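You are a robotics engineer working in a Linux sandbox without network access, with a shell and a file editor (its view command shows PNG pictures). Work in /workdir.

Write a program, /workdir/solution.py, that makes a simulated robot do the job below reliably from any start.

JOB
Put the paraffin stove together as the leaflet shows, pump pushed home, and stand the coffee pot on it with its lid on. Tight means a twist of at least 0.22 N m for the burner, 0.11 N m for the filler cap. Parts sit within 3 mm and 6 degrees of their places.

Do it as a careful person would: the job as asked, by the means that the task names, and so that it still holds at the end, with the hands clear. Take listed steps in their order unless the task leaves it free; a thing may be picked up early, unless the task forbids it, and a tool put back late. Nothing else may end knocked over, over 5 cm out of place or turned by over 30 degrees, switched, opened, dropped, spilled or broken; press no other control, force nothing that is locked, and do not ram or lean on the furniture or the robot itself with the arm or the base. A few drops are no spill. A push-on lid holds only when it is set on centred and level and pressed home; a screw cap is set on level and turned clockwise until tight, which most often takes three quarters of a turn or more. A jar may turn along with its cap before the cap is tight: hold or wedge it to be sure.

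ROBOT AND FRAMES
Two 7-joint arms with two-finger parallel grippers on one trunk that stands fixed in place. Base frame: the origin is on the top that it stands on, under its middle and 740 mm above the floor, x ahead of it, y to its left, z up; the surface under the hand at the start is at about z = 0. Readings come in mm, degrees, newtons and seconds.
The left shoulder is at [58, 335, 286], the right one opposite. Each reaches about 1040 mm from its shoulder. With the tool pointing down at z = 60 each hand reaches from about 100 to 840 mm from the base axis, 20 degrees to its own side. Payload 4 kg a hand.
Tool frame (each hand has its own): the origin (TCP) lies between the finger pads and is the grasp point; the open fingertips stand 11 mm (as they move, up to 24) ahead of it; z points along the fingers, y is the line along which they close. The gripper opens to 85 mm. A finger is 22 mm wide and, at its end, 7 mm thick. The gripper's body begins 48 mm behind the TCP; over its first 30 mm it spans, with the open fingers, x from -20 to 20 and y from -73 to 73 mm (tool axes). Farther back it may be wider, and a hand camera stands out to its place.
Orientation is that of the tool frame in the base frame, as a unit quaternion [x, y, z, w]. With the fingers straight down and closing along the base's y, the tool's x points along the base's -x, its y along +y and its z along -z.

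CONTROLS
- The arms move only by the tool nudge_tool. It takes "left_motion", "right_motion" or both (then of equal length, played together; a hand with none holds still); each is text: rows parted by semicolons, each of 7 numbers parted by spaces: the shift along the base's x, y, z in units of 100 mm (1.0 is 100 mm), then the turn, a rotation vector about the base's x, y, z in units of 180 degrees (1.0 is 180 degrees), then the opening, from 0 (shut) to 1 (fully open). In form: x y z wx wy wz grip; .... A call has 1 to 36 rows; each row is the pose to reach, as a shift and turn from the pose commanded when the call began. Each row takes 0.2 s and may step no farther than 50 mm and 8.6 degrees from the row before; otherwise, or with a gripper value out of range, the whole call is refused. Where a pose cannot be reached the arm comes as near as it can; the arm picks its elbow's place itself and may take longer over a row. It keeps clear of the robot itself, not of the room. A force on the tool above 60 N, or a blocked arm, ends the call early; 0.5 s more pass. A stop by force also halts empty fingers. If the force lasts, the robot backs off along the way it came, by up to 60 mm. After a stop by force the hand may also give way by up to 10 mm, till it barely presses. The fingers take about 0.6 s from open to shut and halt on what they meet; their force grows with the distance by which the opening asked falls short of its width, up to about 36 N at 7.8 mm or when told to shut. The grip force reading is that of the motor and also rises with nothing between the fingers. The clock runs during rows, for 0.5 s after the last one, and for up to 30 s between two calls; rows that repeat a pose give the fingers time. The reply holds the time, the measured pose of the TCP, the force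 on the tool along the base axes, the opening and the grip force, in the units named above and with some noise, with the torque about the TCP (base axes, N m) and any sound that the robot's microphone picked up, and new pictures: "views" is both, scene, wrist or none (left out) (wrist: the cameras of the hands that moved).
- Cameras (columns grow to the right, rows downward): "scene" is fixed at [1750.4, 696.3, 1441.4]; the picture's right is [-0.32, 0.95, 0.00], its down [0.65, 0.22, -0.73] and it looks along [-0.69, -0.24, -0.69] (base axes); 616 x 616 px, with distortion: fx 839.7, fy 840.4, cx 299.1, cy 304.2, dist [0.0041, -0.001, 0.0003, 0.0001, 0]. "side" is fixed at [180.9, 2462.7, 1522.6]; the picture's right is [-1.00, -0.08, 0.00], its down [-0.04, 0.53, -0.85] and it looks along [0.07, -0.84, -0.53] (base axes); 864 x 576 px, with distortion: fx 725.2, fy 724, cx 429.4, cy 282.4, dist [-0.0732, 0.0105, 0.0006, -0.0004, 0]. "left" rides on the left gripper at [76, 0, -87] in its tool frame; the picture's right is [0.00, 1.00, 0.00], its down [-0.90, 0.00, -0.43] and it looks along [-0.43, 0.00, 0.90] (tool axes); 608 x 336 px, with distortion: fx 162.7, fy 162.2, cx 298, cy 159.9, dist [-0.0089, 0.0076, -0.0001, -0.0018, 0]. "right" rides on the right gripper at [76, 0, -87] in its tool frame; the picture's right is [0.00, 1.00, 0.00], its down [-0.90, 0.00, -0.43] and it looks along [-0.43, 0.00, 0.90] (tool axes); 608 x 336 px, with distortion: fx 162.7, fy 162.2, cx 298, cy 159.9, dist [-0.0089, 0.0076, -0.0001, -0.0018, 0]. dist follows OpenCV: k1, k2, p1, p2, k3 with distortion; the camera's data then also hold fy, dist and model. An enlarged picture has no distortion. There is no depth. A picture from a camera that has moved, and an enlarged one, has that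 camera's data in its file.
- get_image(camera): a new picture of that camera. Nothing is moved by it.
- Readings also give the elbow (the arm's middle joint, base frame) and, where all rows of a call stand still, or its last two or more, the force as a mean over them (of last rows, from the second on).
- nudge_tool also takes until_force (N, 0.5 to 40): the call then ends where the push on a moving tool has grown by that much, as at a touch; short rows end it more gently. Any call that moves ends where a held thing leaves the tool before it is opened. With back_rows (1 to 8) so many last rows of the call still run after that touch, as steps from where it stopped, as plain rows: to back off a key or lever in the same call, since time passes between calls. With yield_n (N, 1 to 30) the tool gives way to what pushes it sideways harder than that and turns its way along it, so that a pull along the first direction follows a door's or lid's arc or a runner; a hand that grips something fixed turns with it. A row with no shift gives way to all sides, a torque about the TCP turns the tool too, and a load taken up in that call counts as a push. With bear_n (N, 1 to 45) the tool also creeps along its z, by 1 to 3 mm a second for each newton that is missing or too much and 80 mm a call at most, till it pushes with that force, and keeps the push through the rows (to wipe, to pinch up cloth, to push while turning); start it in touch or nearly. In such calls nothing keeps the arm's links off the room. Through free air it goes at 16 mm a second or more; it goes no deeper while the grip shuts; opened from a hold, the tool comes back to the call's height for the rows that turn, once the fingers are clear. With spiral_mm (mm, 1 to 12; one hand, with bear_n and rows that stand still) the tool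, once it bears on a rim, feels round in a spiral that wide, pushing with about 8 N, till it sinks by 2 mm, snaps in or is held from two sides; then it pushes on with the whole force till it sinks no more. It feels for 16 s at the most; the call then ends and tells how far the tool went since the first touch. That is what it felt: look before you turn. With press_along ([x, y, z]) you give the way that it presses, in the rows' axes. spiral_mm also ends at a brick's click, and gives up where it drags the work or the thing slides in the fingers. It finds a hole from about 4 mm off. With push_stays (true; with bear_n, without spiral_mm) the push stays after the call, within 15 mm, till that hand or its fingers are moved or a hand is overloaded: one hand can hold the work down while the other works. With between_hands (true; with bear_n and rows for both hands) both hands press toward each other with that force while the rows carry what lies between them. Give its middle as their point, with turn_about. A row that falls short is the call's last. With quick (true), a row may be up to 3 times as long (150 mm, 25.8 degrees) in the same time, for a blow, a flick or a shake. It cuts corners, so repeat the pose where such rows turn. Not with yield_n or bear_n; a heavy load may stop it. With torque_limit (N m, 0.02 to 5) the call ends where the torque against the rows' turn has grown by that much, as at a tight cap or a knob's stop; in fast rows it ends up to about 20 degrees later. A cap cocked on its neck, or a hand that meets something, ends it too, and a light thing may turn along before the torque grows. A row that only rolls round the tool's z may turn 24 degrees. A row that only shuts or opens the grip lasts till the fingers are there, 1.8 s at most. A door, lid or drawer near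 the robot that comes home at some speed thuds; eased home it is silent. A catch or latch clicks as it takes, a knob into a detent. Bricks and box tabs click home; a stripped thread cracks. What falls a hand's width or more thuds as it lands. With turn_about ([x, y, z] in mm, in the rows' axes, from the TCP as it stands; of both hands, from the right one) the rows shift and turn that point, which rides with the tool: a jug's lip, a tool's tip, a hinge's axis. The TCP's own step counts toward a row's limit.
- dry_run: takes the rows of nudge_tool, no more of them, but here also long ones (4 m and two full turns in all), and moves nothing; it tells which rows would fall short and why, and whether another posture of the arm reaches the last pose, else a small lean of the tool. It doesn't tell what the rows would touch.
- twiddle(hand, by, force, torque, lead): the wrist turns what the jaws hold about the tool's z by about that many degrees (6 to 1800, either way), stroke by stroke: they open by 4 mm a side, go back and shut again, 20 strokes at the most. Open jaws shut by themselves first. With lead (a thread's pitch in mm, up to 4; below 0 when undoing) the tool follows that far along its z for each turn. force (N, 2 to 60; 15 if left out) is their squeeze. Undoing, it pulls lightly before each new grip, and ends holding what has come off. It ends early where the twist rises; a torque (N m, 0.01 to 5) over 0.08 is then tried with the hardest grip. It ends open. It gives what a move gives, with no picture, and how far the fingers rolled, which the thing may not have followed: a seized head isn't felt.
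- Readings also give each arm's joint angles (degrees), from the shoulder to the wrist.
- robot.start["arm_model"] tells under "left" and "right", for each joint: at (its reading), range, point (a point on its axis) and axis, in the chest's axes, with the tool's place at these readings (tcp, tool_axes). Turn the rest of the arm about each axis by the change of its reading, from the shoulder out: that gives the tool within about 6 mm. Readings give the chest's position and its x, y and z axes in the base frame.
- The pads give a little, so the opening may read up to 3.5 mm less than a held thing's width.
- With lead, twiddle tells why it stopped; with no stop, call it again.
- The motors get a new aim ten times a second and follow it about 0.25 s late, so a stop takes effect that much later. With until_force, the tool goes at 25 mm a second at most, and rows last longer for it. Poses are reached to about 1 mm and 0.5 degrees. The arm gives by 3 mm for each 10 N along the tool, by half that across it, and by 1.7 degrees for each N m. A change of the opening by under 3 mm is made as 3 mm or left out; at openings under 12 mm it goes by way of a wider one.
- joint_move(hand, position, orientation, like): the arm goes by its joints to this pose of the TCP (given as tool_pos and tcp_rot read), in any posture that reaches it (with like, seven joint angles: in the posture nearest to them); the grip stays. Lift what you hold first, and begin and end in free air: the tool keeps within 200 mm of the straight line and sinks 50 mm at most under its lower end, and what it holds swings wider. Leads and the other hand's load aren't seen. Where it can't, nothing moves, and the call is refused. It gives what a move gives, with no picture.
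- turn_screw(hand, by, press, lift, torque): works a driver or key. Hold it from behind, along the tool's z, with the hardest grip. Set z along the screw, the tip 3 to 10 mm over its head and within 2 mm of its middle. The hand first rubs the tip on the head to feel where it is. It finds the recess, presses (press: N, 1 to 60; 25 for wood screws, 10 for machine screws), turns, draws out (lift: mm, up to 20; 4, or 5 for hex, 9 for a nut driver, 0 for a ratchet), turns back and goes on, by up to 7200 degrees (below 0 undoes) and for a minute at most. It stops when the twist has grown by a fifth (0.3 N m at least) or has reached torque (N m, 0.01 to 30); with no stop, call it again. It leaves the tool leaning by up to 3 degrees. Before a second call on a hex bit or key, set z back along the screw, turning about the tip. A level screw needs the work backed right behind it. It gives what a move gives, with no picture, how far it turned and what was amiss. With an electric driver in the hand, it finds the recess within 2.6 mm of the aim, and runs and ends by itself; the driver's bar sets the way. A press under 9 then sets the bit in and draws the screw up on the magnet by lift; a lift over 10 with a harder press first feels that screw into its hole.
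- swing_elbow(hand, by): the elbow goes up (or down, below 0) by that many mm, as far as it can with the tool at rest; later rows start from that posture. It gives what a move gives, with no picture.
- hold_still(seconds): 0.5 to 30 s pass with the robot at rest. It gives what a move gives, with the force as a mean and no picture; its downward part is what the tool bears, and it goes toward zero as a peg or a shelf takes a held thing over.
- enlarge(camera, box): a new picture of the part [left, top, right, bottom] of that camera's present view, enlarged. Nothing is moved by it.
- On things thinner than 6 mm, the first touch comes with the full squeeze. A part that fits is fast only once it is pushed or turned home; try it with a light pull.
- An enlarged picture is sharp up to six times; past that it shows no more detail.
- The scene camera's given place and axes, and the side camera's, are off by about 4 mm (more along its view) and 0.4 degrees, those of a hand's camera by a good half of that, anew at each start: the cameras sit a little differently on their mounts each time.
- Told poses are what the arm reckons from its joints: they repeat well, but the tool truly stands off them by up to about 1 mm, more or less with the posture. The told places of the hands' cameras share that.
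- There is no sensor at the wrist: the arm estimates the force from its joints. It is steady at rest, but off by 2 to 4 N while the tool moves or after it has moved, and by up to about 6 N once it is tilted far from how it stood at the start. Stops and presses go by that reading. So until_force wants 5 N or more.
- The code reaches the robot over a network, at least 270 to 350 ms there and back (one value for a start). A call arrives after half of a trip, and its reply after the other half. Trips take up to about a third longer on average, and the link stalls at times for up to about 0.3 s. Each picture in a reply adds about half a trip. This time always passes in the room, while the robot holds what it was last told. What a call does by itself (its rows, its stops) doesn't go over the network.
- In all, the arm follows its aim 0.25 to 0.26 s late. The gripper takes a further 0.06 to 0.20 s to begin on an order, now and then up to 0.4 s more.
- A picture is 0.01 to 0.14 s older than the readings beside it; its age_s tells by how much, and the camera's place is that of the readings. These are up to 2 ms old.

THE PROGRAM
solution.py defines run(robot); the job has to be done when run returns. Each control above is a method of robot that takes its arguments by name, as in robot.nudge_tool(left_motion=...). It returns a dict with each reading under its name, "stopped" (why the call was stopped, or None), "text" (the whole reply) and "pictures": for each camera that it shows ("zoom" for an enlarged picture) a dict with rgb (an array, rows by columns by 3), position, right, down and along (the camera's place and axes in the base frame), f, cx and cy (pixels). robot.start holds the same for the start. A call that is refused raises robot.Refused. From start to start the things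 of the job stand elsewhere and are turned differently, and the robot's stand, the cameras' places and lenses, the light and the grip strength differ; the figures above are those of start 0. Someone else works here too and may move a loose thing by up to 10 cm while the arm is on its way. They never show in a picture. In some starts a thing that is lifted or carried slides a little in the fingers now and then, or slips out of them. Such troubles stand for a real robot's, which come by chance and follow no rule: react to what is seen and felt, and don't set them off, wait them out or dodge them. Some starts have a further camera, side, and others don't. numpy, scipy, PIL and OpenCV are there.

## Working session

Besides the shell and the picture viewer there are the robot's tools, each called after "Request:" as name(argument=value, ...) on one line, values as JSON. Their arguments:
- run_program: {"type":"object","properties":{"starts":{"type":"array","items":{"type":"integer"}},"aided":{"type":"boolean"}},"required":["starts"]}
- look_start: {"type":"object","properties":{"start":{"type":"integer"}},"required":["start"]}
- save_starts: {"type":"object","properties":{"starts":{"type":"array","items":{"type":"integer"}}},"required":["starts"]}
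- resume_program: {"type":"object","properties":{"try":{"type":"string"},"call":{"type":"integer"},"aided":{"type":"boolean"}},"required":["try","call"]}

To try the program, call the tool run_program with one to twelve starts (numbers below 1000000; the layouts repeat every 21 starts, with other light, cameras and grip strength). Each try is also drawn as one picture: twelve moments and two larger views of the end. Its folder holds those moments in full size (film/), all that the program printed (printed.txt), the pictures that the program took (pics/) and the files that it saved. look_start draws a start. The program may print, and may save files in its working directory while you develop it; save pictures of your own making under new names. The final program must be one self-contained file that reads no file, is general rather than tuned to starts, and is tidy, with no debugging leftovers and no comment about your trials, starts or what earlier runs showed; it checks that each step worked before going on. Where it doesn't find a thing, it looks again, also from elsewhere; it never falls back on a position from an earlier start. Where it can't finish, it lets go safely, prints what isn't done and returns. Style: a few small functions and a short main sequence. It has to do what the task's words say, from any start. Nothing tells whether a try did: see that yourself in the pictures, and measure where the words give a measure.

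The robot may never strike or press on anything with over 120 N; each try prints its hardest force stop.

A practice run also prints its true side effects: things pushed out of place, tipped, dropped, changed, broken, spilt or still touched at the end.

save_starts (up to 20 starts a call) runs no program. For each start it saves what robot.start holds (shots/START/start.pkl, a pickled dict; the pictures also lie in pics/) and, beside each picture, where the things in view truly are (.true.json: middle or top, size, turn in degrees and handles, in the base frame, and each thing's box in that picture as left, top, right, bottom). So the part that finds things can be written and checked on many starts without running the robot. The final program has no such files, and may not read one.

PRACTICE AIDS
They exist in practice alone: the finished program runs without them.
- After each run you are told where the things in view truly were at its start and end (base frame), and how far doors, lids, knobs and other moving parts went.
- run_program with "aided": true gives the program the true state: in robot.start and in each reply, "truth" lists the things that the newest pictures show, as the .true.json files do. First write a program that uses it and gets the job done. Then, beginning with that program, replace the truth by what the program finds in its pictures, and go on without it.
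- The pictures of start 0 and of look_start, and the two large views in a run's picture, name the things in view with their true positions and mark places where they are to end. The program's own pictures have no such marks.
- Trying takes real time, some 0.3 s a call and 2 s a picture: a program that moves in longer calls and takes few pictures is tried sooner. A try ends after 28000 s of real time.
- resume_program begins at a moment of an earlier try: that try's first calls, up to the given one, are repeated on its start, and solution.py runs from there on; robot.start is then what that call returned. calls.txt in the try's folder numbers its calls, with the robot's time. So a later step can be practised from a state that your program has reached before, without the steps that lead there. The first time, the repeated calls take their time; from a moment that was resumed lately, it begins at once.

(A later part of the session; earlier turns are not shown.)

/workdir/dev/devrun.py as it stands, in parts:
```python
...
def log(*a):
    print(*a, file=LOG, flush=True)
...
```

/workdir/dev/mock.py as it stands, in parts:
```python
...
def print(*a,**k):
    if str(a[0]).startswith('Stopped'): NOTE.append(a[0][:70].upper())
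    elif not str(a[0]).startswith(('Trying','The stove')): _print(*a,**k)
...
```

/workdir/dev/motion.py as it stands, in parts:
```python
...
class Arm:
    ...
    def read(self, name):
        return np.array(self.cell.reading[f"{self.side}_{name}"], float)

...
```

Request:
run_program(starts=[93,94,96,98,99,100,101,102,103], aided=true)

```text
start 93: the program ran to its end; ended at 2388 s after 995 calls; force stops 0; side effects: none; picture: runs/027_start93/film.png
truly, at the start (base frame, mm): stove tank middle [447.0, -33.0, 52.0], turned -16.0 degrees; pump plunger middle [717.0, -103.0, 20.0], turned 90.0 degrees; spirit cup middle [817.0, -153.0, 7.0], turned -34.0 degrees; small burner cap middle [613.0, -239.0, 10.0], turned 127.0 degrees; large burner cap middle [611.0, -113.0, 14.0], turned 152.0 degrees; stove leg middle [416.0, 171.0, 99.0], turned -91.0 degrees; stove leg middle [366.0, 172.0, 99.0], turned -91.0 degrees; stove leg middle [316.0, 173.0, 99.0], turned -91.0 degrees; pot ring middle [60.0, -152.0, 5.0], turned -88.0 degrees; copper coffee pot middle [872.0, 91.0, 46.0], turned 171.0 degrees; coffee pot lid middle [658.0, 106.0, 21.0], turned 14.0 degrees; filler cap middle [225.0, 8.0, 9.0], turned -127.0 degrees; burner middle [554.0, -180.0, 20.0], turned 93.0 degrees; leg stand middle [366.0, 166.0, 23.0], turned -1.0 degrees; stove leaflet middle [684.0, 294.0, 133.0], turned -1.0 degrees; burner peg middle [305.0, -105.0, 12.0], turned 0.0 degrees
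truly, at the end (base frame, mm): stove tank middle [446.0, -32.0, 52.0], turned -17.0 degrees; pump plunger middle [520.0, -54.0, 38.0], turned -107.0 degrees; spirit cup middle [448.0, -32.0, 97.0], turned -16.0 degrees; small burner cap middle [448.0, -33.0, 147.0], turned 177.0 degrees; large burner cap middle [448.0, -33.0, 151.0], turned -14.0 degrees; stove leg middle [396.0, 191.0, 99.0], turned -81.0 degrees; stove leg middle [387.0, -15.0, 102.0], turned 163.0 degrees; stove leg middle [495.0, 11.0, 102.0], turned 43.0 degrees; pot ring middle [60.0, -152.0, 5.0], turned -88.0 degrees; copper coffee pot middle [871.0, 91.0, 46.0], turned 171.0 degrees; coffee pot lid middle [870.0, 91.0, 102.0], turned 66.0 degrees; filler cap middle [412.0, -70.0, 87.0], turned -23.0 degrees; burner middle [448.0, -33.0, 122.0], turned 123.0 degrees
Trying again: the large cap doesn't sit in its place.
Trying again: the leg was let fall.
Trying again: the leg has slid in the fingers.
Trying again: the right hand missed the leg.
Trying again: the leg slipped out of the fingers.
Trying again: neither hand can take the leg to its place.
Trying again: neither hand can take the leg to its place.
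Trying again: neither hand can take the leg to its place.
Trying again: neither hand can take the leg to its place.
Trying again: neither hand can take the leg to its place.
Trying again: neither hand can take the leg to its place.
Trying again: neither hand can take the leg to its place.

start 94: the program ran to its end; ended at 2779 s after 1092 calls; force stops 0; side effects: stove leg0 was dropped, not set down; stove ring was dropped, not set down; picture: runs/027_start94/film.png
truly, at the start (base frame, mm): stove tank middle [410.0, 107.0, 52.0], turned -85.0 degrees; pump plunger middle [184.0, -180.0, 20.0], turned 16.0 degrees; spirit cup middle [253.0, 17.0, 7.0], turned -162.0 degrees; small burner cap middle [141.0, -5.0, 10.0], turned -123.0 degrees; large burner cap middle [200.0, -58.0, 14.0], turned -108.0 degrees; stove leg middle [479.0, 295.0, 99.0], turned -157.0 degrees; stove leg middle [459.0, 341.0, 99.0], turned -157.0 degrees; stove leg middle [439.0, 387.0, 99.0], turned -157.0 degrees; pot ring middle [231.0, 432.0, 5.0], turned -37.0 degrees; copper coffee pot middle [311.0, -362.0, 46.0], turned 90.0 degrees; coffee pot lid middle [377.0, -109.0, 21.0], turned -33.0 degrees; filler cap middle [282.0, 119.0, 9.0], turned -172.0 degrees; burner middle [232.0, 437.0, 21.0], turned 45.0 degrees; leg stand middle [454.0, 339.0, 23.0], turned -67.0 degrees; stove leaflet middle [666.0, -80.0, 133.0], turned -91.0 degrees; pump rest middle [184.0, -179.0, 11.0], turned -75.0 degrees
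truly, at the end (base frame, mm): stove tank middle [409.0, 108.0, 52.0], turned -85.0 degrees; pump plunger middle [116.0, -304.0, 10.0], turned -128.0 degrees; spirit cup middle [410.0, 105.0, 97.0], turned 122.0 degrees; small burner cap middle [409.0, 105.0, 147.0], turned 109.0 degrees; large burner cap middle [409.0, 105.0, 151.0], turned -90.0 degrees; stove leg middle [356.0, 68.0, 102.0], turned -145.0 degrees; stove leg middle [404.0, 170.0, 102.0], turned 95.0 degrees; stove leg middle [468.0, 78.0, 102.0], turned -25.0 degrees; pot ring middle [410.0, 106.0, 181.0], turned 45.0 degrees; copper coffee pot middle [411.0, 105.0, 232.0], turned -85.0 degrees; coffee pot lid middle [411.0, 105.0, 287.0], turned -73.0 degrees; filler cap middle [362.0, 125.0, 87.0], turned 158.0 degrees; burner middle [409.0, 105.0, 122.0], turned 16.0 degrees
Trying again: the pump was let fall.
Trying again: neither hand can take the pump to its place.
Trying again: neither hand can take the pump to its place.
Trying again: neither hand can take the pump to its place.
Trying again: neither hand can take the pump to its place.
Trying again: neither hand can take the pump to its place.
Trying again: neither hand can take the pump to its place.
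Trying again: neither hand can take the pump to its place.
Trying again: the spirit cup is not where it was.
Trying again: the spirit cup was let fall.
Trying again: the leg was let fall.
Trying again: the ring was let fall.

start 96: the program ran to its end; ended at 2971 s after 1247 calls; force stops 0; side effects: none; picture: runs/027_start96/film.png
truly, at the start (base frame, mm): stove tank middle [464.0, -3.0, 52.0], turned -98.0 degrees; pump plunger middle [684.0, -231.0, 20.0], turned 85.0 degrees; spirit cup middle [640.0, -121.0, 7.0], turned 157.0 degrees; small burner cap middle [445.0, -201.0, 10.0], turned -49.0 degrees; large burner cap middle [548.0, 147.0, 14.0], turned 110.0 degrees; stove leg middle [252.0, 76.0, 99.0], turned -70.0 degrees; stove leg middle [205.0, 59.0, 99.0], turned -70.0 degrees; stove leg middle [158.0, 41.0, 99.0], turned -70.0 degrees; pot ring middle [169.0, -161.0, 5.0], turned -82.0 degrees; copper coffee pot middle [960.0, -34.0, 46.0], turned 94.0 degrees; coffee pot lid middle [668.0, 59.0, 21.0], turned 121.0 degrees; filler cap middle [402.0, 269.0, 9.0], turned -135.0 degrees; burner middle [148.0, -175.0, 23.0], turned -77.0 degrees; burner peg middle [305.0, -105.0, 12.0], turned 0.0 degrees; leg stand middle [207.0, 53.0, 23.0], turned 20.0 degrees; stove leaflet middle [710.0, 325.0, 133.0], turned -2.0 degrees
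truly, at the end (base frame, mm): stove tank middle [464.0, -3.0, 52.0], turned -98.0 degrees; pump plunger middle [453.0, -80.0, 38.0], turned -8.0 degrees; spirit cup middle [463.0, -6.0, 97.0], turned -113.0 degrees; small burner cap middle [463.0, -6.0, 147.0], turned 57.0 degrees; large burner cap middle [463.0, -6.0, 151.0], turned 29.0 degrees; stove leg middle [227.0, 84.0, 99.0], turned -59.0 degrees; stove leg middle [473.0, 58.0, 102.0], turned 82.0 degrees; stove leg middle [514.0, -46.0, 102.0], turned -38.0 degrees; pot ring middle [168.0, -160.0, 5.0], turned -82.0 degrees; copper coffee pot middle [962.0, -33.0, 46.0], turned 94.0 degrees; coffee pot lid middle [961.0, -34.0, 102.0], turned 49.0 degrees; filler cap middle [421.0, 24.0, 87.0], turned -96.0 degrees; burner middle [463.0, -6.0, 122.0], turned 105.0 degrees
Trying again: the filler cap was let fall.
Trying again: the small cap was let fall.
Trying again: the large cap was let fall.
Trying again: the leg slipped out of the fingers.
Trying again: neither hand can take the leg to its place.
Trying again: neither hand can take the leg to its place.
Trying again: neither hand can take the leg to its place.
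Trying again: neither hand can take the leg to its place.
Trying again: neither hand can take the leg to its place.
Trying again: neither hand can take the leg to its place.
Trying again: neither hand can take the leg to its place.
Trying again: the lid was let fall.
Trying again: the right hand didn't get where it should.

start 98: the program ran to its end; ended at 3601 s after 1673 calls; force stops 0; side effects: none; picture: runs/027_start98/film.png
truly, at the start (base frame, mm): stove tank middle [299.0, 153.0, 52.0], turned -91.0 degrees; pump plunger middle [184.0, -109.0, 20.0], turned -20.0 degrees; spirit cup middle [83.0, 149.0, 7.0], turned -29.0 degrees; small burner cap middle [436.0, 3.0, 10.0], turned 140.0 degrees; large burner cap middle [313.0, -41.0, 14.0], turned 22.0 degrees; stove leg middle [507.0, 209.0, 99.0], turned -158.0 degrees; stove leg middle [489.0, 255.0, 99.0], turned -158.0 degrees; stove leg middle [470.0, 302.0, 99.0], turned -158.0 degrees; pot ring middle [350.0, 550.0, 5.0], turned -13.0 degrees; copper coffee pot middle [257.0, -338.0, 46.0], turned -173.0 degrees; coffee pot lid middle [421.0, -112.0, 21.0], turned -101.0 degrees; filler cap middle [296.0, 335.0, 9.0], turned 80.0 degrees; burner middle [308.0, 586.0, 29.0], turned -49.0 degrees; leg stand middle [483.0, 253.0, 23.0], turned -68.0 degrees; stove leaflet middle [591.0, -169.0, 133.0], turned -89.0 degrees; pump rest middle [186.0, -108.0, 11.0], turned -111.0 degrees
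truly, at the end (base frame, mm): stove tank middle [219.0, 82.0, 52.0], turned -45.0 degrees; pump plunger middle [184.0, -115.0, 22.0], turned 120.0 degrees; spirit cup middle [221.0, 80.0, 97.0], turned 120.0 degrees; small burner cap middle [221.0, 81.0, 147.0], turned 175.0 degrees; large burner cap middle [221.0, 80.0, 151.0], turned 175.0 degrees; stove leg middle [509.0, 210.0, 99.0], turned -157.0 degrees; stove leg middle [176.0, 126.0, 102.0], turned 135.0 degrees; stove leg middle [283.0, 98.0, 102.0], turned 15.0 degrees; pot ring middle [350.0, 550.0, 5.0], turned -13.0 degrees; copper coffee pot middle [257.0, -339.0, 46.0], turned -173.0 degrees; coffee pot lid middle [258.0, -338.0, 102.0], turned -49.0 degrees; filler cap middle [243.0, 345.0, 9.0], turned -163.0 degrees; burner middle [221.0, 80.0, 122.0], turned -110.0 degrees
Trying again: the pump was let fall.
Trying again: the filler cap is not where it was.
Trying again: the filler cap was let fall.
Trying again: the filler cap didn't go in.
Trying again: the filler cap didn't go in.
Trying again: the filler cap didn't go in.
Trying again: the filler cap didn't go in.
Trying again: the filler cap didn't go in.
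Trying again: the filler cap didn't go in.
Trying again: the spirit cup was let fall.
Trying again: the burner slipped out of the fingers.
Trying again: the small cap was let fall.
Trying again: the large cap was let fall.
Trying again: the leg was let fall.
Trying again: neither hand can take the leg to its place.
Trying again: neither hand can take the leg to its place.
Trying again: neither hand can take the leg to its place.
Trying again: neither hand can take the leg to its place.
Trying again: neither hand can take the leg to its place.
Trying again: neither hand can take the leg to its place.
Trying again: neither hand can take the leg to its place.

start 99: the program ran to its end; ended at 2850 s after 1239 calls; force stops 0; side effects: none; picture: runs/027_start99/film.png
truly, at the start (base frame, mm): stove tank middle [333.0, 310.0, 52.0], turned -95.0 degrees; pump plunger middle [273.0, 22.0, 20.0], turned -4.0 degrees; spirit cup middle [119.0, 198.0, 7.0], turned 103.0 degrees; small burner cap middle [260.0, 116.0, 10.0], turned -5.0 degrees; large burner cap middle [355.0, 79.0, 14.0], turned 75.0 degrees; stove leg middle [475.0, 469.0, 99.0], turned -179.0 degrees; stove leg middle [475.0, 519.0, 99.0], turned -179.0 degrees; stove leg middle [474.0, 569.0, 99.0], turned -179.0 degrees; pot ring middle [239.0, 634.0, 5.0], turned -83.0 degrees; copper coffee pot middle [425.0, -213.0, 46.0], turned 58.0 degrees; coffee pot lid middle [466.0, -14.0, 21.0], turned 136.0 degrees; filler cap middle [375.0, 453.0, 9.0], turned -9.0 degrees; burner middle [468.0, 395.0, 20.0], turned 151.0 degrees; pump rest middle [274.0, 23.0, 11.0], turned -95.0 degrees; leg stand middle [469.0, 519.0, 23.0], turned -89.0 degrees; stove leaflet middle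 [673.0, 119.0, 133.0], turned -93.0 degrees
truly, at the end (base frame, mm): stove tank middle [461.0, 177.0, 52.0], turned 135.0 degrees; pump plunger middle [407.0, 232.0, 38.0], turned -135.0 degrees; spirit cup middle [460.0, 179.0, 97.0], turned 118.0 degrees; small burner cap middle [460.0, 179.0, 147.0], turned 131.0 degrees; large burner cap middle [460.0, 179.0, 151.0], turned 159.0 degrees; stove leg middle [477.0, 242.0, 102.0], turned 75.0 degrees; stove leg middle [505.0, 133.0, 102.0], turned -45.0 degrees; stove leg middle [473.0, 569.0, 99.0], turned -179.0 degrees; pot ring middle [239.0, 634.0, 5.0], turned -83.0 degrees; copper coffee pot middle [425.0, -213.0, 46.0], turned 58.0 degrees; coffee pot lid middle [424.0, -213.0, 102.0], turned -86.0 degrees; filler cap middle [509.0, 195.0, 87.0], turned 88.0 degrees; burner middle [460.0, 179.0, 122.0], turned -158.0 degrees
Trying again: the pump was let fall.
Trying again: the spirit cup was let fall.
Trying again: the right hand missed the small cap.
Trying again: the large cap was let fall.
Trying again: the leg was let fall.
Trying again: neither hand can take the leg to its place.
Trying again: neither hand can take the leg to its place.
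Trying again: neither hand can take the leg to its place.
Trying again: neither hand can take the leg to its place.
Trying again: neither hand can take the leg to its place.
Trying again: neither hand can take the leg to its place.
Trying again: neither hand can take the leg to its place.
Trying again: the lid slipped out of the fingers.
Trying again: the lid was let fall.

start 100: the program ran to its end; ended at 2585 s after 1121 calls; force stops 0; side effects: none; picture: runs/027_start100/film.png
truly, at the start (base frame, mm): stove tank middle [310.0, 184.0, 52.0], turned -96.0 degrees; pump plunger middle [228.0, -40.0, 20.0], turned -14.0 degrees; spirit cup middle [144.0, 113.0, 7.0], turned -143.0 degrees; small burner cap middle [433.0, 29.0, 10.0], turned -103.0 degrees; large burner cap middle [459.0, 101.0, 14.0], turned 16.0 degrees; stove leg middle [427.0, 352.0, 99.0], turned 179.0 degrees; stove leg middle [427.0, 402.0, 99.0], turned 179.0 degrees; stove leg middle [428.0, 452.0, 99.0], turned 179.0 degrees; pot ring middle [307.0, 653.0, 5.0], turned -126.0 degrees; copper coffee pot middle [283.0, -310.0, 46.0], turned 162.0 degrees; coffee pot lid middle [340.0, -49.0, 21.0], turned 165.0 degrees; filler cap middle [136.0, 241.0, 9.0], turned -93.0 degrees; burner middle [329.0, 473.0, 20.0], turned -86.0 degrees; pump rest middle [229.0, -40.0, 11.0], turned -105.0 degrees; stove leaflet middle [665.0, -37.0, 133.0], turned -83.0 degrees; leg stand middle [421.0, 402.0, 23.0], turned -91.0 degrees
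truly, at the end (base frame, mm): stove tank middle [481.0, -103.0, 52.0], turned 135.0 degrees; pump plunger middle [427.0, -48.0, 38.0], turned -135.0 degrees; spirit cup middle [480.0, -101.0, 97.0], turned -136.0 degrees; small burner cap middle [480.0, -101.0, 147.0], turned -125.0 degrees; large burner cap middle [479.0, -101.0, 151.0], turned 148.0 degrees; stove leg middle [497.0, -39.0, 102.0], turned 75.0 degrees; stove leg middle [525.0, -148.0, 102.0], turned -45.0 degrees; stove leg middle [417.0, -118.0, 102.0], turned -165.0 degrees; pot ring middle [481.0, -104.0, 181.0], turned 22.0 degrees; copper coffee pot middle [479.0, -102.0, 232.0], turned 135.0 degrees; coffee pot lid middle [479.0, -102.0, 287.0], turned 16.0 degrees; filler cap middle [529.0, -86.0, 87.0], turned -29.0 degrees; burner middle [479.0, -101.0, 122.0], turned -64.0 degrees
Trying again: the filler cap was let fall.
Trying again: the burner was let fall.
Trying again: the small cap was let fall.
Trying again: the pot was let fall.
Trying again: the lid is not where it was.

start 101: the program ran to its end; ended at 3031 s after 1333 calls; force stops 0; side effects: none; picture: runs/027_start101/film.png
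truly, at the start (base frame, mm): stove tank middle [171.0, -87.0, 52.0], turned -179.0 degrees; pump plunger middle [175.0, -265.0, 20.0], turned -6.0 degrees; spirit cup middle [443.0, -84.0, 7.0], turned -35.0 degrees; small burner cap middle [443.0, -321.0, 10.0], turned -91.0 degrees; large burner cap middle [271.0, -272.0, 14.0], turned -142.0 degrees; stove leg middle [346.0, 62.0, 99.0], turned 147.0 degrees; stove leg middle [373.0, 104.0, 99.0], turned 147.0 degrees; stove leg middle [400.0, 146.0, 99.0], turned 147.0 degrees; pot ring middle [286.0, 324.0, 5.0], turned 106.0 degrees; copper coffee pot middle [346.0, -520.0, 46.0], turned 124.0 degrees; coffee pot lid middle [392.0, -210.0, 21.0], turned 153.0 degrees; filler cap middle [205.0, 159.0, 9.0], turned 144.0 degrees; burner middle [412.0, -37.0, 20.0], turned -97.0 degrees; stove leaflet middle [618.0, -320.0, 133.0], turned -91.0 degrees; leg stand middle [368.0, 107.0, 23.0], turned -123.0 degrees
truly, at the end (base frame, mm): stove tank middle [301.0, -82.0, 52.0], turned 135.0 degrees; pump plunger middle [246.0, -27.0, 38.0], turned -135.0 degrees; spirit cup middle [299.0, -80.0, 97.0], turned 51.0 degrees; small burner cap middle [299.0, -80.0, 147.0], turned 4.0 degrees; large burner cap middle [299.0, -80.0, 151.0], turned -28.0 degrees; stove leg middle [315.0, -18.0, 102.0], turned 75.0 degrees; stove leg middle [344.0, -126.0, 102.0], turned -45.0 degrees; stove leg middle [236.0, -97.0, 102.0], turned -165.0 degrees; pot ring middle [366.0, 149.0, 37.0], turned 80.0 degrees; copper coffee pot middle [346.0, -520.0, 46.0], turned 124.0 degrees; coffee pot lid middle [346.0, -519.0, 102.0], turned 172.0 degrees; filler cap middle [348.0, -64.0, 87.0], turned -134.0 degrees; burner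 middle [299.0, -80.0, 122.0], turned 47.0 degrees
Trying again: the spirit cup was let fall.
Trying again: the small cap slipped out of the fingers.
Trying again: the large cap was let fall.
Trying again: the ring was let fall.
Trying again: the ring slipped out of the fingers.

start 102: the program ran to its end; ended at 2701 s after 1182 calls; force stops 0; side effects: none; picture: runs/027_start102/film.png
truly, at the start (base frame, mm): stove tank middle [348.0, 294.0, 52.0], turned 126.0 degrees; pump plunger middle [641.0, 348.0, 20.0], turned 123.0 degrees; spirit cup middle [759.0, 158.0, 7.0], turned 92.0 degrees; small burner cap middle [531.0, 224.0, 10.0], turned -53.0 degrees; large burner cap middle [450.0, 407.0, 14.0], turned 55.0 degrees; stove leg middle [198.0, 170.0, 99.0], turned -83.0 degrees; stove leg middle [148.0, 164.0, 99.0], turned -83.0 degrees; stove leg middle [99.0, 159.0, 99.0], turned -83.0 degrees; pot ring middle [232.0, -140.0, 5.0], turned 11.0 degrees; copper coffee pot middle [751.0, 596.0, 46.0], turned -88.0 degrees; coffee pot lid middle [505.0, 547.0, 21.0], turned 45.0 degrees; filler cap middle [273.0, 126.0, 9.0], turned 42.0 degrees; burner middle [439.0, -12.0, 20.0], turned 24.0 degrees; burner peg middle [361.0, 71.0, 12.0], turned 45.0 degrees; stove leaflet middle [336.0, 649.0, 133.0], turned 50.0 degrees; leg stand middle [149.0, 159.0, 23.0], turned 7.0 degrees
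truly, at the end (base frame, mm): stove tank middle [577.0, 76.0, 52.0], turned 45.0 degrees; pump plunger middle [631.0, 131.0, 38.0], turned -45.0 degrees; spirit cup middle [578.0, 78.0, 97.0], turned 56.0 degrees; small burner cap middle [579.0, 78.0, 147.0], turned 127.0 degrees; large burner cap middle [578.0, 78.0, 151.0], turned 9.0 degrees; stove leg middle [641.0, 62.0, 102.0], turned -15.0 degrees; stove leg middle [137.0, 232.0, 13.0], turned -83.0 degrees; stove leg middle [562.0, 141.0, 102.0], turned 105.0 degrees; pot ring middle [232.0, -140.0, 5.0], turned 11.0 degrees; copper coffee pot middle [751.0, 596.0, 46.0], turned -88.0 degrees; coffee pot lid middle [751.0, 597.0, 102.0], turned 92.0 degrees; filler cap middle [594.0, 29.0, 87.0], turned 147.0 degrees; burner middle [578.0, 78.0, 122.0], turned 83.0 degrees
Trying again: the pump was let fall.
Trying again: the small cap is not where it was.
Trying again: the small cap was let fall.
Trying again: the leg was let fall.
Trying again: neither hand can take the leg to its place.
Trying again: neither hand can take the leg to its place.
Trying again: neither hand can take the leg to its place.
Trying again: neither hand can take the leg to its place.
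Trying again: neither hand can take the leg to its place.
Trying again: neither hand can take the leg to its place.
Trying again: neither hand can take the leg to its place.

start 103: the program ran to its end; ended at 3518 s after 1676 calls; force stops 0; side effects: none; picture: runs/027_start103/film.png
truly, at the start (base frame, mm): stove tank middle [316.0, 2.0, 52.0], turned -110.0 degrees; pump plunger middle [221.0, -217.0, 20.0], turned 28.0 degrees; spirit cup middle [504.0, -102.0, 7.0], turned -24.0 degrees; small burner cap middle [432.0, -291.0, 10.0], turned -36.0 degrees; large burner cap middle [512.0, 10.0, 14.0], turned -140.0 degrees; stove leg middle [510.0, 123.0, 99.0], turned 165.0 degrees; stove leg middle [523.0, 172.0, 99.0], turned 165.0 degrees; stove leg middle [535.0, 220.0, 99.0], turned 165.0 degrees; pot ring middle [412.0, 410.0, 5.0], turned -82.0 degrees; copper coffee pot middle [325.0, -483.0, 46.0], turned -106.0 degrees; coffee pot lid middle [388.0, -194.0, 21.0], turned 180.0 degrees; filler cap middle [283.0, 215.0, 9.0], turned -61.0 degrees; burner middle [398.0, 323.0, 25.0], turned -150.0 degrees; leg stand middle [517.0, 173.0, 23.0], turned -105.0 degrees; stove leaflet middle [694.0, -248.0, 133.0], turned -91.0 degrees; burner peg middle [245.0, 145.0, 12.0], turned -90.0 degrees
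truly, at the end (base frame, mm): stove tank middle [315.0, 3.0, 52.0], turned -111.0 degrees; pump plunger middle [287.0, -69.0, 38.0], turned -21.0 degrees; spirit cup middle [314.0, 0.0, 97.0], turned -76.0 degrees; small burner cap middle [314.0, 1.0, 147.0], turned -134.0 degrees; large burner cap middle [314.0, 1.0, 151.0], turned -158.0 degrees; stove leg middle [249.0, -10.0, 102.0], turned -171.0 degrees; stove leg middle [336.0, 61.0, 102.0], turned 69.0 degrees; stove leg middle [354.0, -49.0, 102.0], turned -51.0 degrees; pot ring middle [313.0, 1.0, 181.0], turned -13.0 degrees; copper coffee pot middle [313.0, 0.0, 232.0], turned -111.0 degrees; coffee pot lid middle [313.0, 1.0, 287.0], turned -118.0 degrees; filler cap middle [279.0, 40.0, 87.0], turned 4.0 degrees; burner middle [314.0, 1.0, 122.0], turned -169.0 degrees
Trying again: the pump was let fall.
Trying again: the spirit cup is not where it was.
Trying again: the burner was let fall.
Trying again: the small cap was let fall.
Trying again: the leg was let fall.
Trying again: the left hand missed the leg.
Trying again: the leg is not where it was.
Trying again: the left hand missed the leg.
Trying again: the ring was let fall.
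Trying again: the pot was let fall.
Trying again: the pot slipped out of the fingers.
Trying again: the lid slipped out of the fingers.
```

```bash
cd /workdir && cat > tmp/drops.py <<'EOF'
import sys,re
NM={'pump':'pump plunger','small cap':'small burner cap','large cap':'large burner cap','leg':'stove leg','ring':'pot ring','pot':'copper coffee pot','lid':'coffee pot lid'}
for run in sys.argv[1:]:
    L=open(f'/workdir/runs/{run}/log.txt').read().split('\n'); print('=====',run)
    on=None; out=[]; last=''
    for l in L:
        m=re.match(r'>>>> DROP (.*) from (.*)',l) or re.match(r'!!!! FAILED the (.*) (slipped) out',l)
        if m:
            if out: print(' '.join(out))
            on=m[1]; out=[f'* {on} {re.sub(r"[ .]+"," ",m[2])}:']; nT=0; continue
        if not on: continue
        if l.startswith('#0 T '+NM.get(on,on)) and nT<1 and not (on=='leg' and l.split()[-3] in('99','102')): out.append('T('+' '.join(l.split()[-5:-1])+')'); nT+=1
        elif l.startswith('plan'):
            w=l.split(); s=w[-1] if w[-1] in('None','over') else 'spot'; i=w.index('grasp'); s=f'{w[i-2][0].upper()}{w[i-1]}g{w[i+1]}{"" if s=="None" else s}'
            if s!=last: out.append(s)
            last=s
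        elif l.startswith('meeting'): out.append('M'+l.split()[1])
        elif l.startswith('!!!! FAILED') and 'let fall' not in l and 'neither' not in l: out.append('!'+l[12:].replace('the ',''))
        elif l.startswith('>>>> GIVE'): out.append('GIVEUP '+l[13:60]); print(' '.join(out)); on=None; out=[]
        elif l.startswith('detect'): out.append('d')
        elif l.startswith('######') and not l.endswith(on) or l.startswith('== '+on) and float(l.split('off')[1].split()[0])<2.5: out.append('OK'); print(' '.join(out)); on=None; out=[]
    if out: print(' '.join(out))
EOF
python3 tmp/drops.py $(cd runs; ls -d 027*)
```

```text
===== 027_start100
* filler cap [234 162 70 ]: T(234 160 9 0) d R2.3g0 OK
* burner [350 493 305 ]: T(406 591 32 145) d L14.8g7spot R2.4g0 OK
* small cap [438 30 167 ]: T(437 30 10 0) d L1.1g0 OK
* pot [ 286 -316 214 ]: T(315 -432 50 4) d R0.7g126 OK
===== 027_start101
* spirit cup [444 -83 67 ]: T(444 -84 7 0) d R0.5g0 OK
* small cap slipped: d R30.7g9over T(474 -401 10 180) M29.5 OK
* large cap [ 274 -271 101 ]: T(322 -348 15 176) d L29.7g11over M28.2 OK
* ring [286 325 124 ]: T(285 322 5 0) d R0.6g0
* ring slipped: d d d d d d GIVEUP ring not found: ring
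===== 027_start102
* pump [671 269 76 ]: T(660 263 11 88) d L1.7g9 OK
* small cap [618 206 125 ]: T(619 206 10 0) d L1.1g0 OK
* leg [154 159 224 ]: T(137 232 13 75) d d d d Linfg0 GIVEUP leg the leg could not be fitted
===== 027_start103
* pump [ 224 -219 81 ]: T(240 -253 14 94) d L2.7g9 OK
* burner [397 324 86 ]: T(382 369 30 69) d L10.0g4spot R2.6g0 OK
* small cap [ 435 -291 113 ]: T(430 -291 10 0) d R1.4g0 OK
* leg [498 110 220 ]: T(566 82 25 72) d L26.6g19 !left hand missed leg d L26.7g24 !leg is not where it was d L26.6g24 !left hand missed leg d R37.2g70 OK
* ring [427 414 153 ]: T(431 414 5 0) d L0.6g0 OK
* pot [ 325 -480 107 ]: T(304 -484 46 0) d R0.7g126
* pot slipped: T(494 -330 46 0) d R0.7g90 OK
* lid slipped: d L0.5g0 T(394 -183 80 0) OK
===== 027_start93
* leg [322 170 235 ]: T(322 227 28 88) d R41.7g53spot !leg has slid in fingers R28.3g16spot !right hand missed leg d L13.3g6 OK
* leg slipped: d d Linfg0 GIVEUP leg the leg could not be fitted
===== 027_start94
* pump [ 188 -181 120 ]: T(128 -277 13 93) d Linfg0 GIVEUP pump the pump could not be fitted
* spirit cup [204 12 142 ]: T(204 11 7 0) d R1.1g0 OK
* leg [481 296 345 ]: T(571 323 30 77) d L38.7g73over M28.9 OK
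* ring [222 415 176 ]: T(227 411 5 0) d R1.1g11 OK
===== 027_start96
* filler cap [437 159 97 ]: T(420 163 9 0) d L2.4g0 OK
* small cap [ 447 -202 202 ]: T(363 -86 10 0) d L1.2g0 OK
* large cap [553 147 137 ]: T(620 157 21 139) d L29.4g9over M28.3 OK
* leg slipped: d T(235 63 106 11) d d d d Linfg0 GIVEUP leg the leg could not be fitted
* lid [668 60 81 ]: T(670 59 21 0) d R11.3g8 !right hand didn't get where it should OK
===== 027_start98
* pump [ 183 -111 104 ]: T(184 -115 22 97) d d d d d GIVEUP pump not found: pump
* filler cap [219 315 99 ]: T(243 344 9 180) d R3.2g0 !filler cap didn't go in !filler cap didn't go in !filler cap didn't go in !filler cap didn't go in !filler cap didn't go in !filler cap didn't go in GIVEUP filler cap the filler cap could not be fitted
* spirit cup [ 83 149 68 ]: T(83 150 7 0) d R0.5g0 OK
* burner slipped: d R2.3g0 T(405 81 29 0) OK
* small cap [441 4 139 ]: T(455 -40 10 0) d R1.1g0 OK
* large cap [312 -41 74 ]: T(319 -16 14 0) d R0.7g0 OK
* leg [508 209 212 ]: d Linfg0 GIVEUP leg the leg could not be fitted
===== 027_start99
* pump [274 21 138 ]: T(270 8 16 86) d L2.7g9 OK
* spirit cup [167 213 78 ]: T(168 213 7 0) d R0.5g0 OK
* large cap [358 77 196 ]: T(359 78 17 0) d L0.9g0 OK
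* leg [474 568 159 ]: d d Linfg0 GIVEUP leg the leg could not be fitted
* lid slipped: d R0.5g0 T(456 -18 80 0)
* lid [457 -19 126 ]: T(458 -18 21 0) d OK
```

```bash
cd /workdir
for s in 93 96; do n=$(grep -n "FAILED the leg slipped" runs/027_start$s/log.txt | head -1 | cut -d: -f1); sed -n "$((n-16)),$((n+2))p" runs/027_start$s/log.txt | cut -c1-230; sed -n "$((n+2)),\$p" runs/027_start$s/log.txt | grep -v "^#[1-9]" | head -14 | cut -c1-170; echo; done
```

```text
###### leg
plan leg left 0.3 grasp 9 first 0.2 None
#818 t=1969.9 joint_move  R p=[454.9, -372.2, 376.0] F=[0.9, 3.1, 1.6] T=[-0.4, 0.04, -0.24] w=85.2 g=0.2 q=[-26, 6, 5, 95, -32, 79, -20] 
#819 t=1972.7 joint_move  R p=[223.0, -612.0, 595.0] F=[1.1, 2.6, 1.7] T=[-0.28, 0.11, -0.25] w=85.2 g=0.1 q=[-55, -5, 4, 60, 0, 105, 0] 
#820 t=1974.3 nudge_tool  L p=[363.7, -8.1, 254.3] F=[-0.8, -0.9, 1.3] T=[0.14, -0.17, 0.14] w=85.2 g=0.1 
#821 t=1979.3 joint_move  L p=[415.4, 156.8, 252.4] F=[-1.5, -1.3, 1.2] T=[0.13, -0.35, 0.25] w=85.2 g=0.1 q=[24, 14, 1, 100, -3, 64, 69] 
#822 t=None enlarge {'camera': 'left', 'box': [208, 109, 386, 207]} 
   located leg 0.74 [414.62 141.09  17.86] ypr [-91.42  -2.61   0.08] moved [-0.23 -0.55 -0.13] ypr [-0.3   0.39  0.06] [0.74 0.64 0.58 0.55]
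#823 t=1981.6 nudge_tool  L p=[415.4, 156.6, 252.3] F=[-1.4, -1.3, 1.2] T=[0.12, -0.31, 0.25] w=18.4 g=0.1 
#824 t=1982.7 nudge_tool  L p=[414.2, 154.3, 224.0] F=[-2.8, -1.2, 0.9] T=[0.25, -0.39, 0.34] w=18.4 g=0.0 
#825 t=None enlarge {'camera': 'left', 'box': [193, 111, 399, 225]} 
   located leg 0.72 [414.45 141.69  17.85] ypr [-91.35  -2.47   0.1 ] moved [-0.6  -0.18  0.02] ypr [0.07 0.14 0.03] [0.72 0.6  0.66 0.57]
#826 t=1984.4 nudge_tool  L p=[414.8, 154.0, 224.3] F=[-0.7, -1.9, 0.7] T=[0.32, -0.2, 0.26] w=18.4 g=0.1 
#827 t=1987.0 nudge_tool {'until_force': 12} L p=[413.7, 151.9, 182.2] F=[-0.2, 0.7, 0.2] T=[-0.08, -0.06, 0.33] w=18.4 g=0.0 
#828 t=1988.2 nudge_tool  L p=[413.8, 151.9, 182.5] F=[-0.2, 0.7, 0.4] T=[-0.08, -0.04, 0.36] w=4.0 g=18.0 
#829 t=1990.1 nudge_tool  L p=[414.1, 152.0, 236.7] F=[-0.3, -0.2, 0.3] T=[0.07, -0.03, 0.1] w=0.0 g=16.4 stopped in row 7 (left hand): the held thing left the tool; the commanded pose is now the measured one
!!!! FAILED the leg slipped out of the fingers
#830 t=1991.4 nudge_tool  L p=[414.2, 152.1, 237.0] F=[-0.5, -0.7, 0.1] T=[0.13, -0.05, 0.14] w=14.0 g=0.0 
#831 t=1993.2 nudge_tool  L p=[413.5, 155.7, 306.8] F=[-0.6, -2.7, 1.6] T=[0.49, -0.11, 0.16] w=14.0 g=0.1 
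detect leg
   votes [0.54 0.47 0.46 0.46]
   located leg 0.26 [425.41 153.45  23.94] ypr [91.86  2.01 -0.64] moved [-18.12 -10.94   6.88] ypr [ 0.46  5.01 -0.61] [0.11 0.23 0.26 0.26]
   located leg 0.09 [409.76 321.5    2.36] ypr [105.89 -65.44  -5.13] moved [-10.13   1.79   6.63] ypr [5.71 8.42 9.46] [0.02 0.08 0.09 0.07]
   located leg 0.18 [414.94 204.61  17.52] ypr [88.87 -3.08  0.38] moved [-0.38 -1.7  -0.48] ypr [-3.38 -0.09  0.2 ] [0.18 0.18 0.14 0.13]
detect leg
   votes [0.34 0.29 0.27 0.27]
#0 T stove leg 411 175 99 4 -90
#0 T leg stand 364 169 23 0 0
   located leg 0.38 [471.08 377.42  13.87] ypr [176.23 -79.12 -87.61] moved [ 4.1   1.4  17.73] ypr [  8.34 -18.    -2.47] [0.12 0.22 0.37 0.38]
#0 T stove leg 396 191 99 4 -81
#0 T leg stand 350 178 23 0 0
   located leg 0.31 [473.19 394.13   4.2 ] ypr [ 21.1   80.82 111.93] moved [ 1.51 -0.06  0.71] ypr [ 7.88  1.08 -0.32] [0.31 0.16 0.17 0.18]
   located leg 0.19 [ 58.46 282.33  17.74] ypr [164.59   2.6    0.52] moved [ 3.98  2.4  -0.5 ] ypr [-17.93   5.46  -0.4 ] [0.06 0.19 0.19 0.14]

#800 t=1950.2 joint_move  R p=[544.5, 14.9, 230.3] F=[0.7, -0.2, -3.3] T=[0.43, 0.47, 0.06] w=55.0 g=0.0 q=[16, 58, -1, 42, -38, 101, -62] 
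#801 t=1953.7 joint_move  R p=[550.2, -415.0, 436.0] F=[1.2, -1.6, -1.7] T=[0.31, 0.12, 0.2] w=55.0 g=0.0 q=[-21, 27, 1, 51, -20, 103, -30] 
#802 t=1956.3 joint_move  R p=[222.8, -612.1, 594.7] F=[0.1, -1.5, 0.1] T=[0.31, 0.28, 0.07] w=55.0 g=0.1 q=[-58, -5, 2, 60, 0, 105, 0] 
#803 t=1958.0 nudge_tool  L p=[476.4, 77.1, 256.2] F=[0.5, -0.1, -1.6] T=[-0.11, 0.17, 0.17] w=84.6 g=0.0 
#804 t=1965.6 joint_move  L p=[258.4, 62.4, 253.1] F=[0.7, -1.2, -1.0] T=[-0.03, 0.09, 0.03] w=84.6 g=0.0 q=[46, 6, -7, 112, 0, 60, 17] 
#805 t=None enlarge {'camera': 'left', 'box': [209, 109, 387, 207]} 
   located leg 0.56 [262.28  48.41  18.9 ] ypr [-70.1   -2.78   0.06] moved [-0.47 -0.72  0.93] ypr [-0.35  0.22  0.05] [0.56 0.47 0.56 0.43]
#806 t=1968.0 nudge_tool  L p=[258.4, 62.4, 253.0] F=[0.7, -1.1, -0.9] T=[-0.04, 0.08, 0.02] w=17.6 g=0.0 
#807 t=1969.1 nudge_tool  L p=[257.7, 60.4, 225.4] F=[0.3, 0.5, -0.1] T=[-0.26, 0.06, -0.05] w=17.6 g=0.0 
#808 t=None enlarge {'camera': 'left', 'box': [194, 112, 401, 226]} 
   located leg 0.61 [263.08  46.45  19.31] ypr [-69.83  -3.6    0.07] moved [2.13 0.09 0.31] ypr [ 0.27 -0.82  0.02] [0.61 0.52 0.44 0.61]
#809 t=1971.2 nudge_tool  L p=[257.8, 61.5, 225.9] F=[0.4, 0.0, -0.2] T=[-0.08, 0.06, -0.05] w=17.6 g=0.0 
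#810 t=1973.8 nudge_tool {'until_force': 12} L p=[258.4, 59.3, 183.5] F=[0.6, -1.3, 0.3] T=[0.0, 0.1, 0.14] w=17.6 g=0.0 
#811 t=1975.1 nudge_tool  L p=[258.5, 59.1, 183.8] F=[0.5, -1.5, 0.4] T=[-0.03, 0.12, 0.12] w=3.9 g=31.5 
#812 t=1977.0 nudge_tool  L p=[258.8, 58.6, 233.9] F=[0.1, 0.1, -1.0] T=[-0.2, 0.03, 0.02] w=0.0 g=27.9 stopped in row 6 (left hand): the held thing left the tool; the commanded pose is now the measured one
#0 T stove leg 253 76 99 3 -70
!!!! FAILED the leg slipped out of the fingers
#813 t=1978.3 nudge_tool  L p=[258.8, 58.8, 234.0] F=[0.2, -0.4, -1.3] T=[-0.14, 0.02, -0.02] w=14.0 g=0.0 
#814 t=1980.1 nudge_tool  L p=[256.8, 63.3, 304.3] F=[2.0, -0.6, -1.7] T=[0.01, 0.35, 0.1] w=14.0 g=0.0 
detect leg
   votes [0.44 0.39 0.33 0.33]
   located leg 0.19 [256.52  76.63  15.71] ypr [113.18  -1.4   -1.51] moved [-2.79 -3.48 -2.14] ypr [ 1.79  1.59 -1.42] [0.19 0.21 0.2  0.16]
   located leg 0.10 [214.83 221.2   32.07] ypr [ 96.1  -83.17  10.11] moved [ 17.11 -17.16  15.47] ypr [-1.19 -9.71 -4.72] [0.05 0.1  0.09 0.09]
#0 T stove leg 235 63 106 11 -61
#0 T leg stand 189 49 28 8 0
   located leg 0.26 [246.65 123.46  24.93] ypr [-50.    28.2  115.43] moved [-21.73  33.54   6.59] ypr [-5.21 16.51 13.53] [0.13 0.17 0.26 0.18]
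#0 T stove leg 235 62 106 11 -61
#0 T stove leg 227 84 99 3 -59
detect leg
   votes [0.44 0.4  0.39 0.36]
#0 T leg stand 187 54 23 0 0
   located leg 0.31 [241.89  59.86  21.7 ] ypr [119.24   2.51   0.07] moved [-14.23   0.38   4.46] ypr [0.94 5.51 0.12] [0.22 0.3  0.27 0.31]
   located leg 0.32 [500.95 417.5    7.36] ypr [152.33 -79.34 -65.47] moved [-5.44  0.    7.96] ypr [  3.93 -10.78  -1.32] [0.18 0.32 0.24 0.22]
```

```bash
cd /workdir && for s in 98 99; do n=$(grep -n "DROP leg" runs/027_start$s/log.txt | head -1 | cut -d: -f1); sed -n "$((n-8)),\$p" runs/027_start$s/log.txt | grep -v "^#[1-9]" | head -14 | cut -c1-170; echo; done
```

```text
   located leg 0.77 [478.55 197.6   17.89] ypr [-157.6    -2.86   -0.07] moved [ 0.07 -0.26 -0.02] ypr [ 0.18  0.03 -0.11] [0.77 0.63 0.56 0.77]
#0 T stove leg 507 209 158 3 -158
#0 T stove leg 509 209 212 3 -158
>>>> DROP leg from [508. 209. 212.]
#0 T stove leg 509 210 99 3 -157
#0 T leg stand 484 254 23 0 0
!!!! FAILED the leg was let fall
detect leg
   votes [1.37 0.84 0.83 0.81]
   located leg 0.42 [ 496.54 -142.9     1.81] ypr [-177.74   81.53   91.68] moved [ 2.29 -0.61 -0.15] ypr [ 2.25 -0.69  0.04] [0.42 0.41 0.41 0.34]
   located leg 0.45 [ 497.18 -143.61   15.42] ypr [-92.01 -88.68   2.91] moved [15.21  2.45 -6.14] ypr [  5.47 -18.38  -1.45] [0.21 0.22 0.45 0.4 ]
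###### leg
plan leg left inf grasp 0 first inf None
!!!! FAILED neither hand can take the leg to its place

   located leg 0.66 [443.8  568.17  18.62] ypr [-179.68   -3.07    0.09] moved [0.6  0.01 0.11] ypr [-0.13 -0.16  0.04] [0.66 0.55 0.62 0.66]
#0 T stove leg 474 518 99 3 -179
#0 T stove leg 474 569 159 3 -180
>>>> DROP leg from [474. 568. 159.]
!!!! FAILED the leg was let fall
detect leg
   votes [0.3  0.3  0.24 0.23]
   located leg 0.19 [438.46 565.08  13.41] ypr [-86.11 -83.96 -28.03] moved [13.55 -2.84 -5.05] ypr [ -1.49 -14.32 -10.25] [0.04 0.18 0.18 0.19]
   located leg 0.09 [457.98 748.21  -2.09] ypr [-179.21    1.2   -85.92] moved [34.35 10.18  0.71] ypr [ -3.74 -15.94   5.15] [0.04 0.08 0.09 0.06]
   located leg 0.05 [479.6  755.73  -4.39] ypr [-99.52  76.79   7.13] moved [13.09 -6.95 22.93] ypr [  0.51 -18.55   2.8 ] [0.03 0.04 0.05 0.04]
detect leg
   votes [0.66 0.57 0.51 0.48]
   located leg 0.56 [572.25 -20.78   2.11] ypr [ -3.39  82.48 -90.49] moved [  3.03   0.06 -11.78] ypr [ 1.76 -0.36  0.03] [0.5  0.5  0.56 0.49]
###### leg
```

```bash
cd /workdir && cat dev/stack.py tmp/w.py; for s in 98 99 101 94 102; do echo $s; ls runs/027_start$s | grep fit | tr '\n' ' ' | sed 's/fit//g; s/.jpg//g' | cut -c1-2500 | fold -w 2500 | tr ' ' '\n' | awk -F_ '{k=$2$3; if(k!=p){printf "%s ", $0}; p=k}'; echo; done
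```

```text
import sys,cv2,numpy as np
# usage: stack.py scale files... -> /workdir/tmp/m.png, packed in rows
k=float(sys.argv[1]); ims=[]
for f in sys.argv[2:]:
    im=cv2.imread(f)
    if im.shape[0]>400 and im.shape[1]==1824:   # sheets wrap at three views
        im=np.hstack([im[:333],im[333:666,:608]])
    im=cv2.resize(im,None,fx=k,fy=k,interpolation=cv2.INTER_AREA); cv2.putText(im,f.split('/')[-1][:-4],(3,12),0,0.45,(0,255,255),1); ims.append(im)
rows=[[]];w=0
for im in ims:
    if w+im.shape[1]>1950 and rows[-1]: rows.append([]);w=0
    rows[-1].append(im);w+=im.shape[1]
M=np.zeros((sum(max(i.shape[0] for i in r) for r in rows),max(sum(i.shape[1] for i in r) for r in rows),3),np.uint8);y=0
for r in rows:
    x=0
    for i in r: M[y:y+i.shape[0],x:x+i.shape[1]]=i;x+=i.shape[1]
    y+=max(i.shape[0] for i in r)
cv2.imwrite('/workdir/tmp/m.png',M)
import sys
exec(open('/workdir/dev/lib.py').read())
run,pt=sys.argv[1],np.array(sys.argv[2].split(','),float); lo,hi=int(sys.argv[3]),int(sys.argv[4])
ims=[]
for f in sorted(glob.glob(f'/workdir/runs/{run}/pics/*_zoom.json')):
    n=int(os.path.basename(f).split('_')[0])
    if not lo<=n<=hi: continue
    v=View(loadpic(f[:-5]),np.eye(4)); p=v.project(pt[None])[0]; d=apply(inv(v.pose),pt)[2]
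    if v.within(p,0) and d>0:
        r=int(90*v.f/d); M=np.float32([[1,0,r-p[0]],[0,1,r-p[1]]]); im=cv2.resize(cv2.warpAffine(v.rgb[:,:,::-1],M,(2*r,2*r)),(260,260),interpolation=cv2.INTER_CUBIC)
        cv2.putText(im,f'{n} {v.f/d:.2f}',(3,14),0,.5,(0,255,255)); ims.append(im)
sheet(ims,'/workdir/tmp/m.png',1600)
98
001_cal 003_tank 004_pot 005_ring 006_leg_stand 007_lid 008_pump_rest 010_peg 011_spirit_cup 012_large_cap 013_filler_cap 014_burner 015_small_cap 016_tank 019_pump 027_filler_cap 035_tank 036_filler_cap 037_tank 038_filler_cap 039_tank 040_filler_cap 041_tank 042_filler_cap 043_tank 044_filler_cap 045_tank 046_filler_cap 047_tank 048_filler_cap 049_tank 050_filler_cap 051_tank 052_filler_cap 053_tank 054_filler_cap 055_tank 056_filler_cap 057_tank 058_filler_cap 060_spirit_cup 065_tank 066_spirit_cup 067_tank 068_spirit_cup 069_tank 070_spirit_cup 071_burner 079_tank 080_burner 081_tank 082_burner 083_tank 084_burner 085_small_cap 090_tank 091_small_cap 092_tank 093_small_cap 094_tank 095_small_cap 096_large_cap 101_tank 102_large_cap 103_tank 104_large_cap 105_tank 106_large_cap 107_leg 109_tank 110_leg 111_tank 112_leg 113_tank 114_leg 117_tank 118_leg 119_tank 120_leg 121_tank 122_leg 127_lid 129_pot 130_lid 131_pot 132_lid 133_pot 134_lid s.pkl 
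99
001_cal 003_tank 004_pot 005_ring 006_leg_stand 007_lid 008_pump_rest 011_peg 012_spirit_cup 013_large_cap 014_filler_cap 015_burner 016_small_cap 017_tank 020_pump 025_tank 026_pump 027_tank 028_pump 029_tank 030_pump 031_filler_cap 033_tank 034_filler_cap 035_tank 036_filler_cap 037_tank 038_filler_cap 039_spirit_cup 044_tank 045_spirit_cup 046_tank 047_spirit_cup 048_tank 049_spirit_cup 050_burner 055_tank 056_burner 057_tank 058_burner 059_tank 060_burner 061_small_cap 066_tank 067_small_cap 068_tank 069_small_cap 070_tank 071_small_cap 072_large_cap 077_tank 078_large_cap 079_tank 080_large_cap 081_tank 082_large_cap 083_leg 091_tank 092_leg 093_tank 094_leg 095_tank 096_leg 099_tank 100_leg 101_tank 102_leg 103_tank 104_leg 105_lid 113_pot 114_lid 115_pot 116_lid 117_pot 118_lid s.pkl 
101
001_cal 003_tank 004_pot 005_ring 006_leg_stand 007_lid 008_pump_rest 010_peg 011_spirit_cup 012_large_cap 013_filler_cap 014_burner 015_small_cap 016_tank 019_pump 021_tank 022_pump 023_tank 024_pump 025_tank 026_pump 027_filler_cap 029_tank 030_filler_cap 031_tank 032_filler_cap 033_tank 034_filler_cap 035_spirit_cup 040_tank 041_spirit_cup 042_tank 043_spirit_cup 044_tank 045_spirit_cup 046_burner 051_tank 052_burner 053_tank 054_burner 055_tank 056_burner 057_small_cap 063_tank 064_small_cap 065_tank 066_small_cap 067_tank 068_small_cap 069_large_cap 075_tank 076_large_cap 077_tank 078_large_cap 079_tank 080_large_cap 081_leg 083_tank 084_leg 085_tank 086_leg 087_tank 088_leg 091_tank 092_leg 093_tank 094_leg 095_tank 096_leg 099_tank 100_leg 101_tank 102_leg 103_tank 104_leg 105_ring 114_lid 116_pot 117_lid 118_pot 119_lid 120_pot 121_lid 122_pot 123_lid s.pkl 
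94
001_cal 003_tank 004_pot 005_ring 006_leg_stand 007_lid 008_pump_rest 010_peg 011_spirit_cup 012_large_cap 013_filler_cap 014_burner 015_small_cap 016_pump 019_filler_cap 021_tank 022_filler_cap 023_tank 024_filler_cap 025_tank 026_filler_cap 027_spirit_cup 035_tank 036_spirit_cup 037_tank 038_spirit_cup 039_tank 040_spirit_cup 041_burner 046_tank 047_burner 048_tank 049_burner 050_tank 051_burner 052_small_cap 054_tank 055_small_cap 056_tank 057_small_cap 058_tank 059_small_cap 060_large_cap 062_tank 063_large_cap 064_tank 065_large_cap 066_tank 067_large_cap 068_leg 070_tank 071_leg 072_tank 073_leg 074_tank 075_leg 078_tank 079_leg 080_tank 081_leg 082_tank 083_leg 090_tank 091_leg 092_tank 093_leg 094_tank 095_leg 096_ring 101_tank 102_ring 103_tank 104_ring 105_tank 106_ring 107_pot 109_tank 110_pot 111_tank 112_pot 113_tank 114_pot 115_lid 117_pot 118_lid 119_pot 120_lid 121_pot 122_lid 123_pot 124_lid s.pkl 
102
001_cal 003_tank 004_pot 005_ring 006_leg_stand 007_lid 008_pump_rest 010_peg 011_spirit_cup 012_large_cap 013_filler_cap 014_burner 015_small_cap 016_tank 019_pump 025_tank 026_pump 027_tank 028_pump 029_tank 030_pump 031_filler_cap 033_tank 034_filler_cap 035_tank 036_filler_cap 037_tank 038_filler_cap 039_spirit_cup 041_tank 042_spirit_cup 043_tank 044_spirit_cup 045_tank 046_spirit_cup 047_burner 049_tank 050_burner 051_tank 052_burner 053_tank 054_burner 055_small_cap 062_tank 063_small_cap 064_tank 065_small_cap 066_tank 067_small_cap 068_large_cap 070_tank 071_large_cap 072_tank 073_large_cap 074_tank 075_large_cap 076_leg 078_tank 079_leg 080_tank 081_leg 082_tank 083_leg 100_tank 101_leg 102_tank 103_leg 104_tank 105_leg 106_lid 108_pot 109_lid 110_pot 111_lid 112_pot 113_lid s.pkl 
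```

```bash
cd /workdir/runs && python3 ../dev/stack.py 0.53 027_start98/fit021*.jpg 027_start98/fit022*.jpg 027_start98/fit029*.jpg 027_start98/fit030*.jpg 027_start98/fit031*.jpg 027_start98/fit126*.jpg 027_start101/fit110*.jpg 027_start101/fit111*.jpg 027_start94/fit018*.jpg 027_start102/fit086*.jpg 027_start102/fit090*.jpg 027_start102/fit097*.jpg
```

```text
(no output)
```

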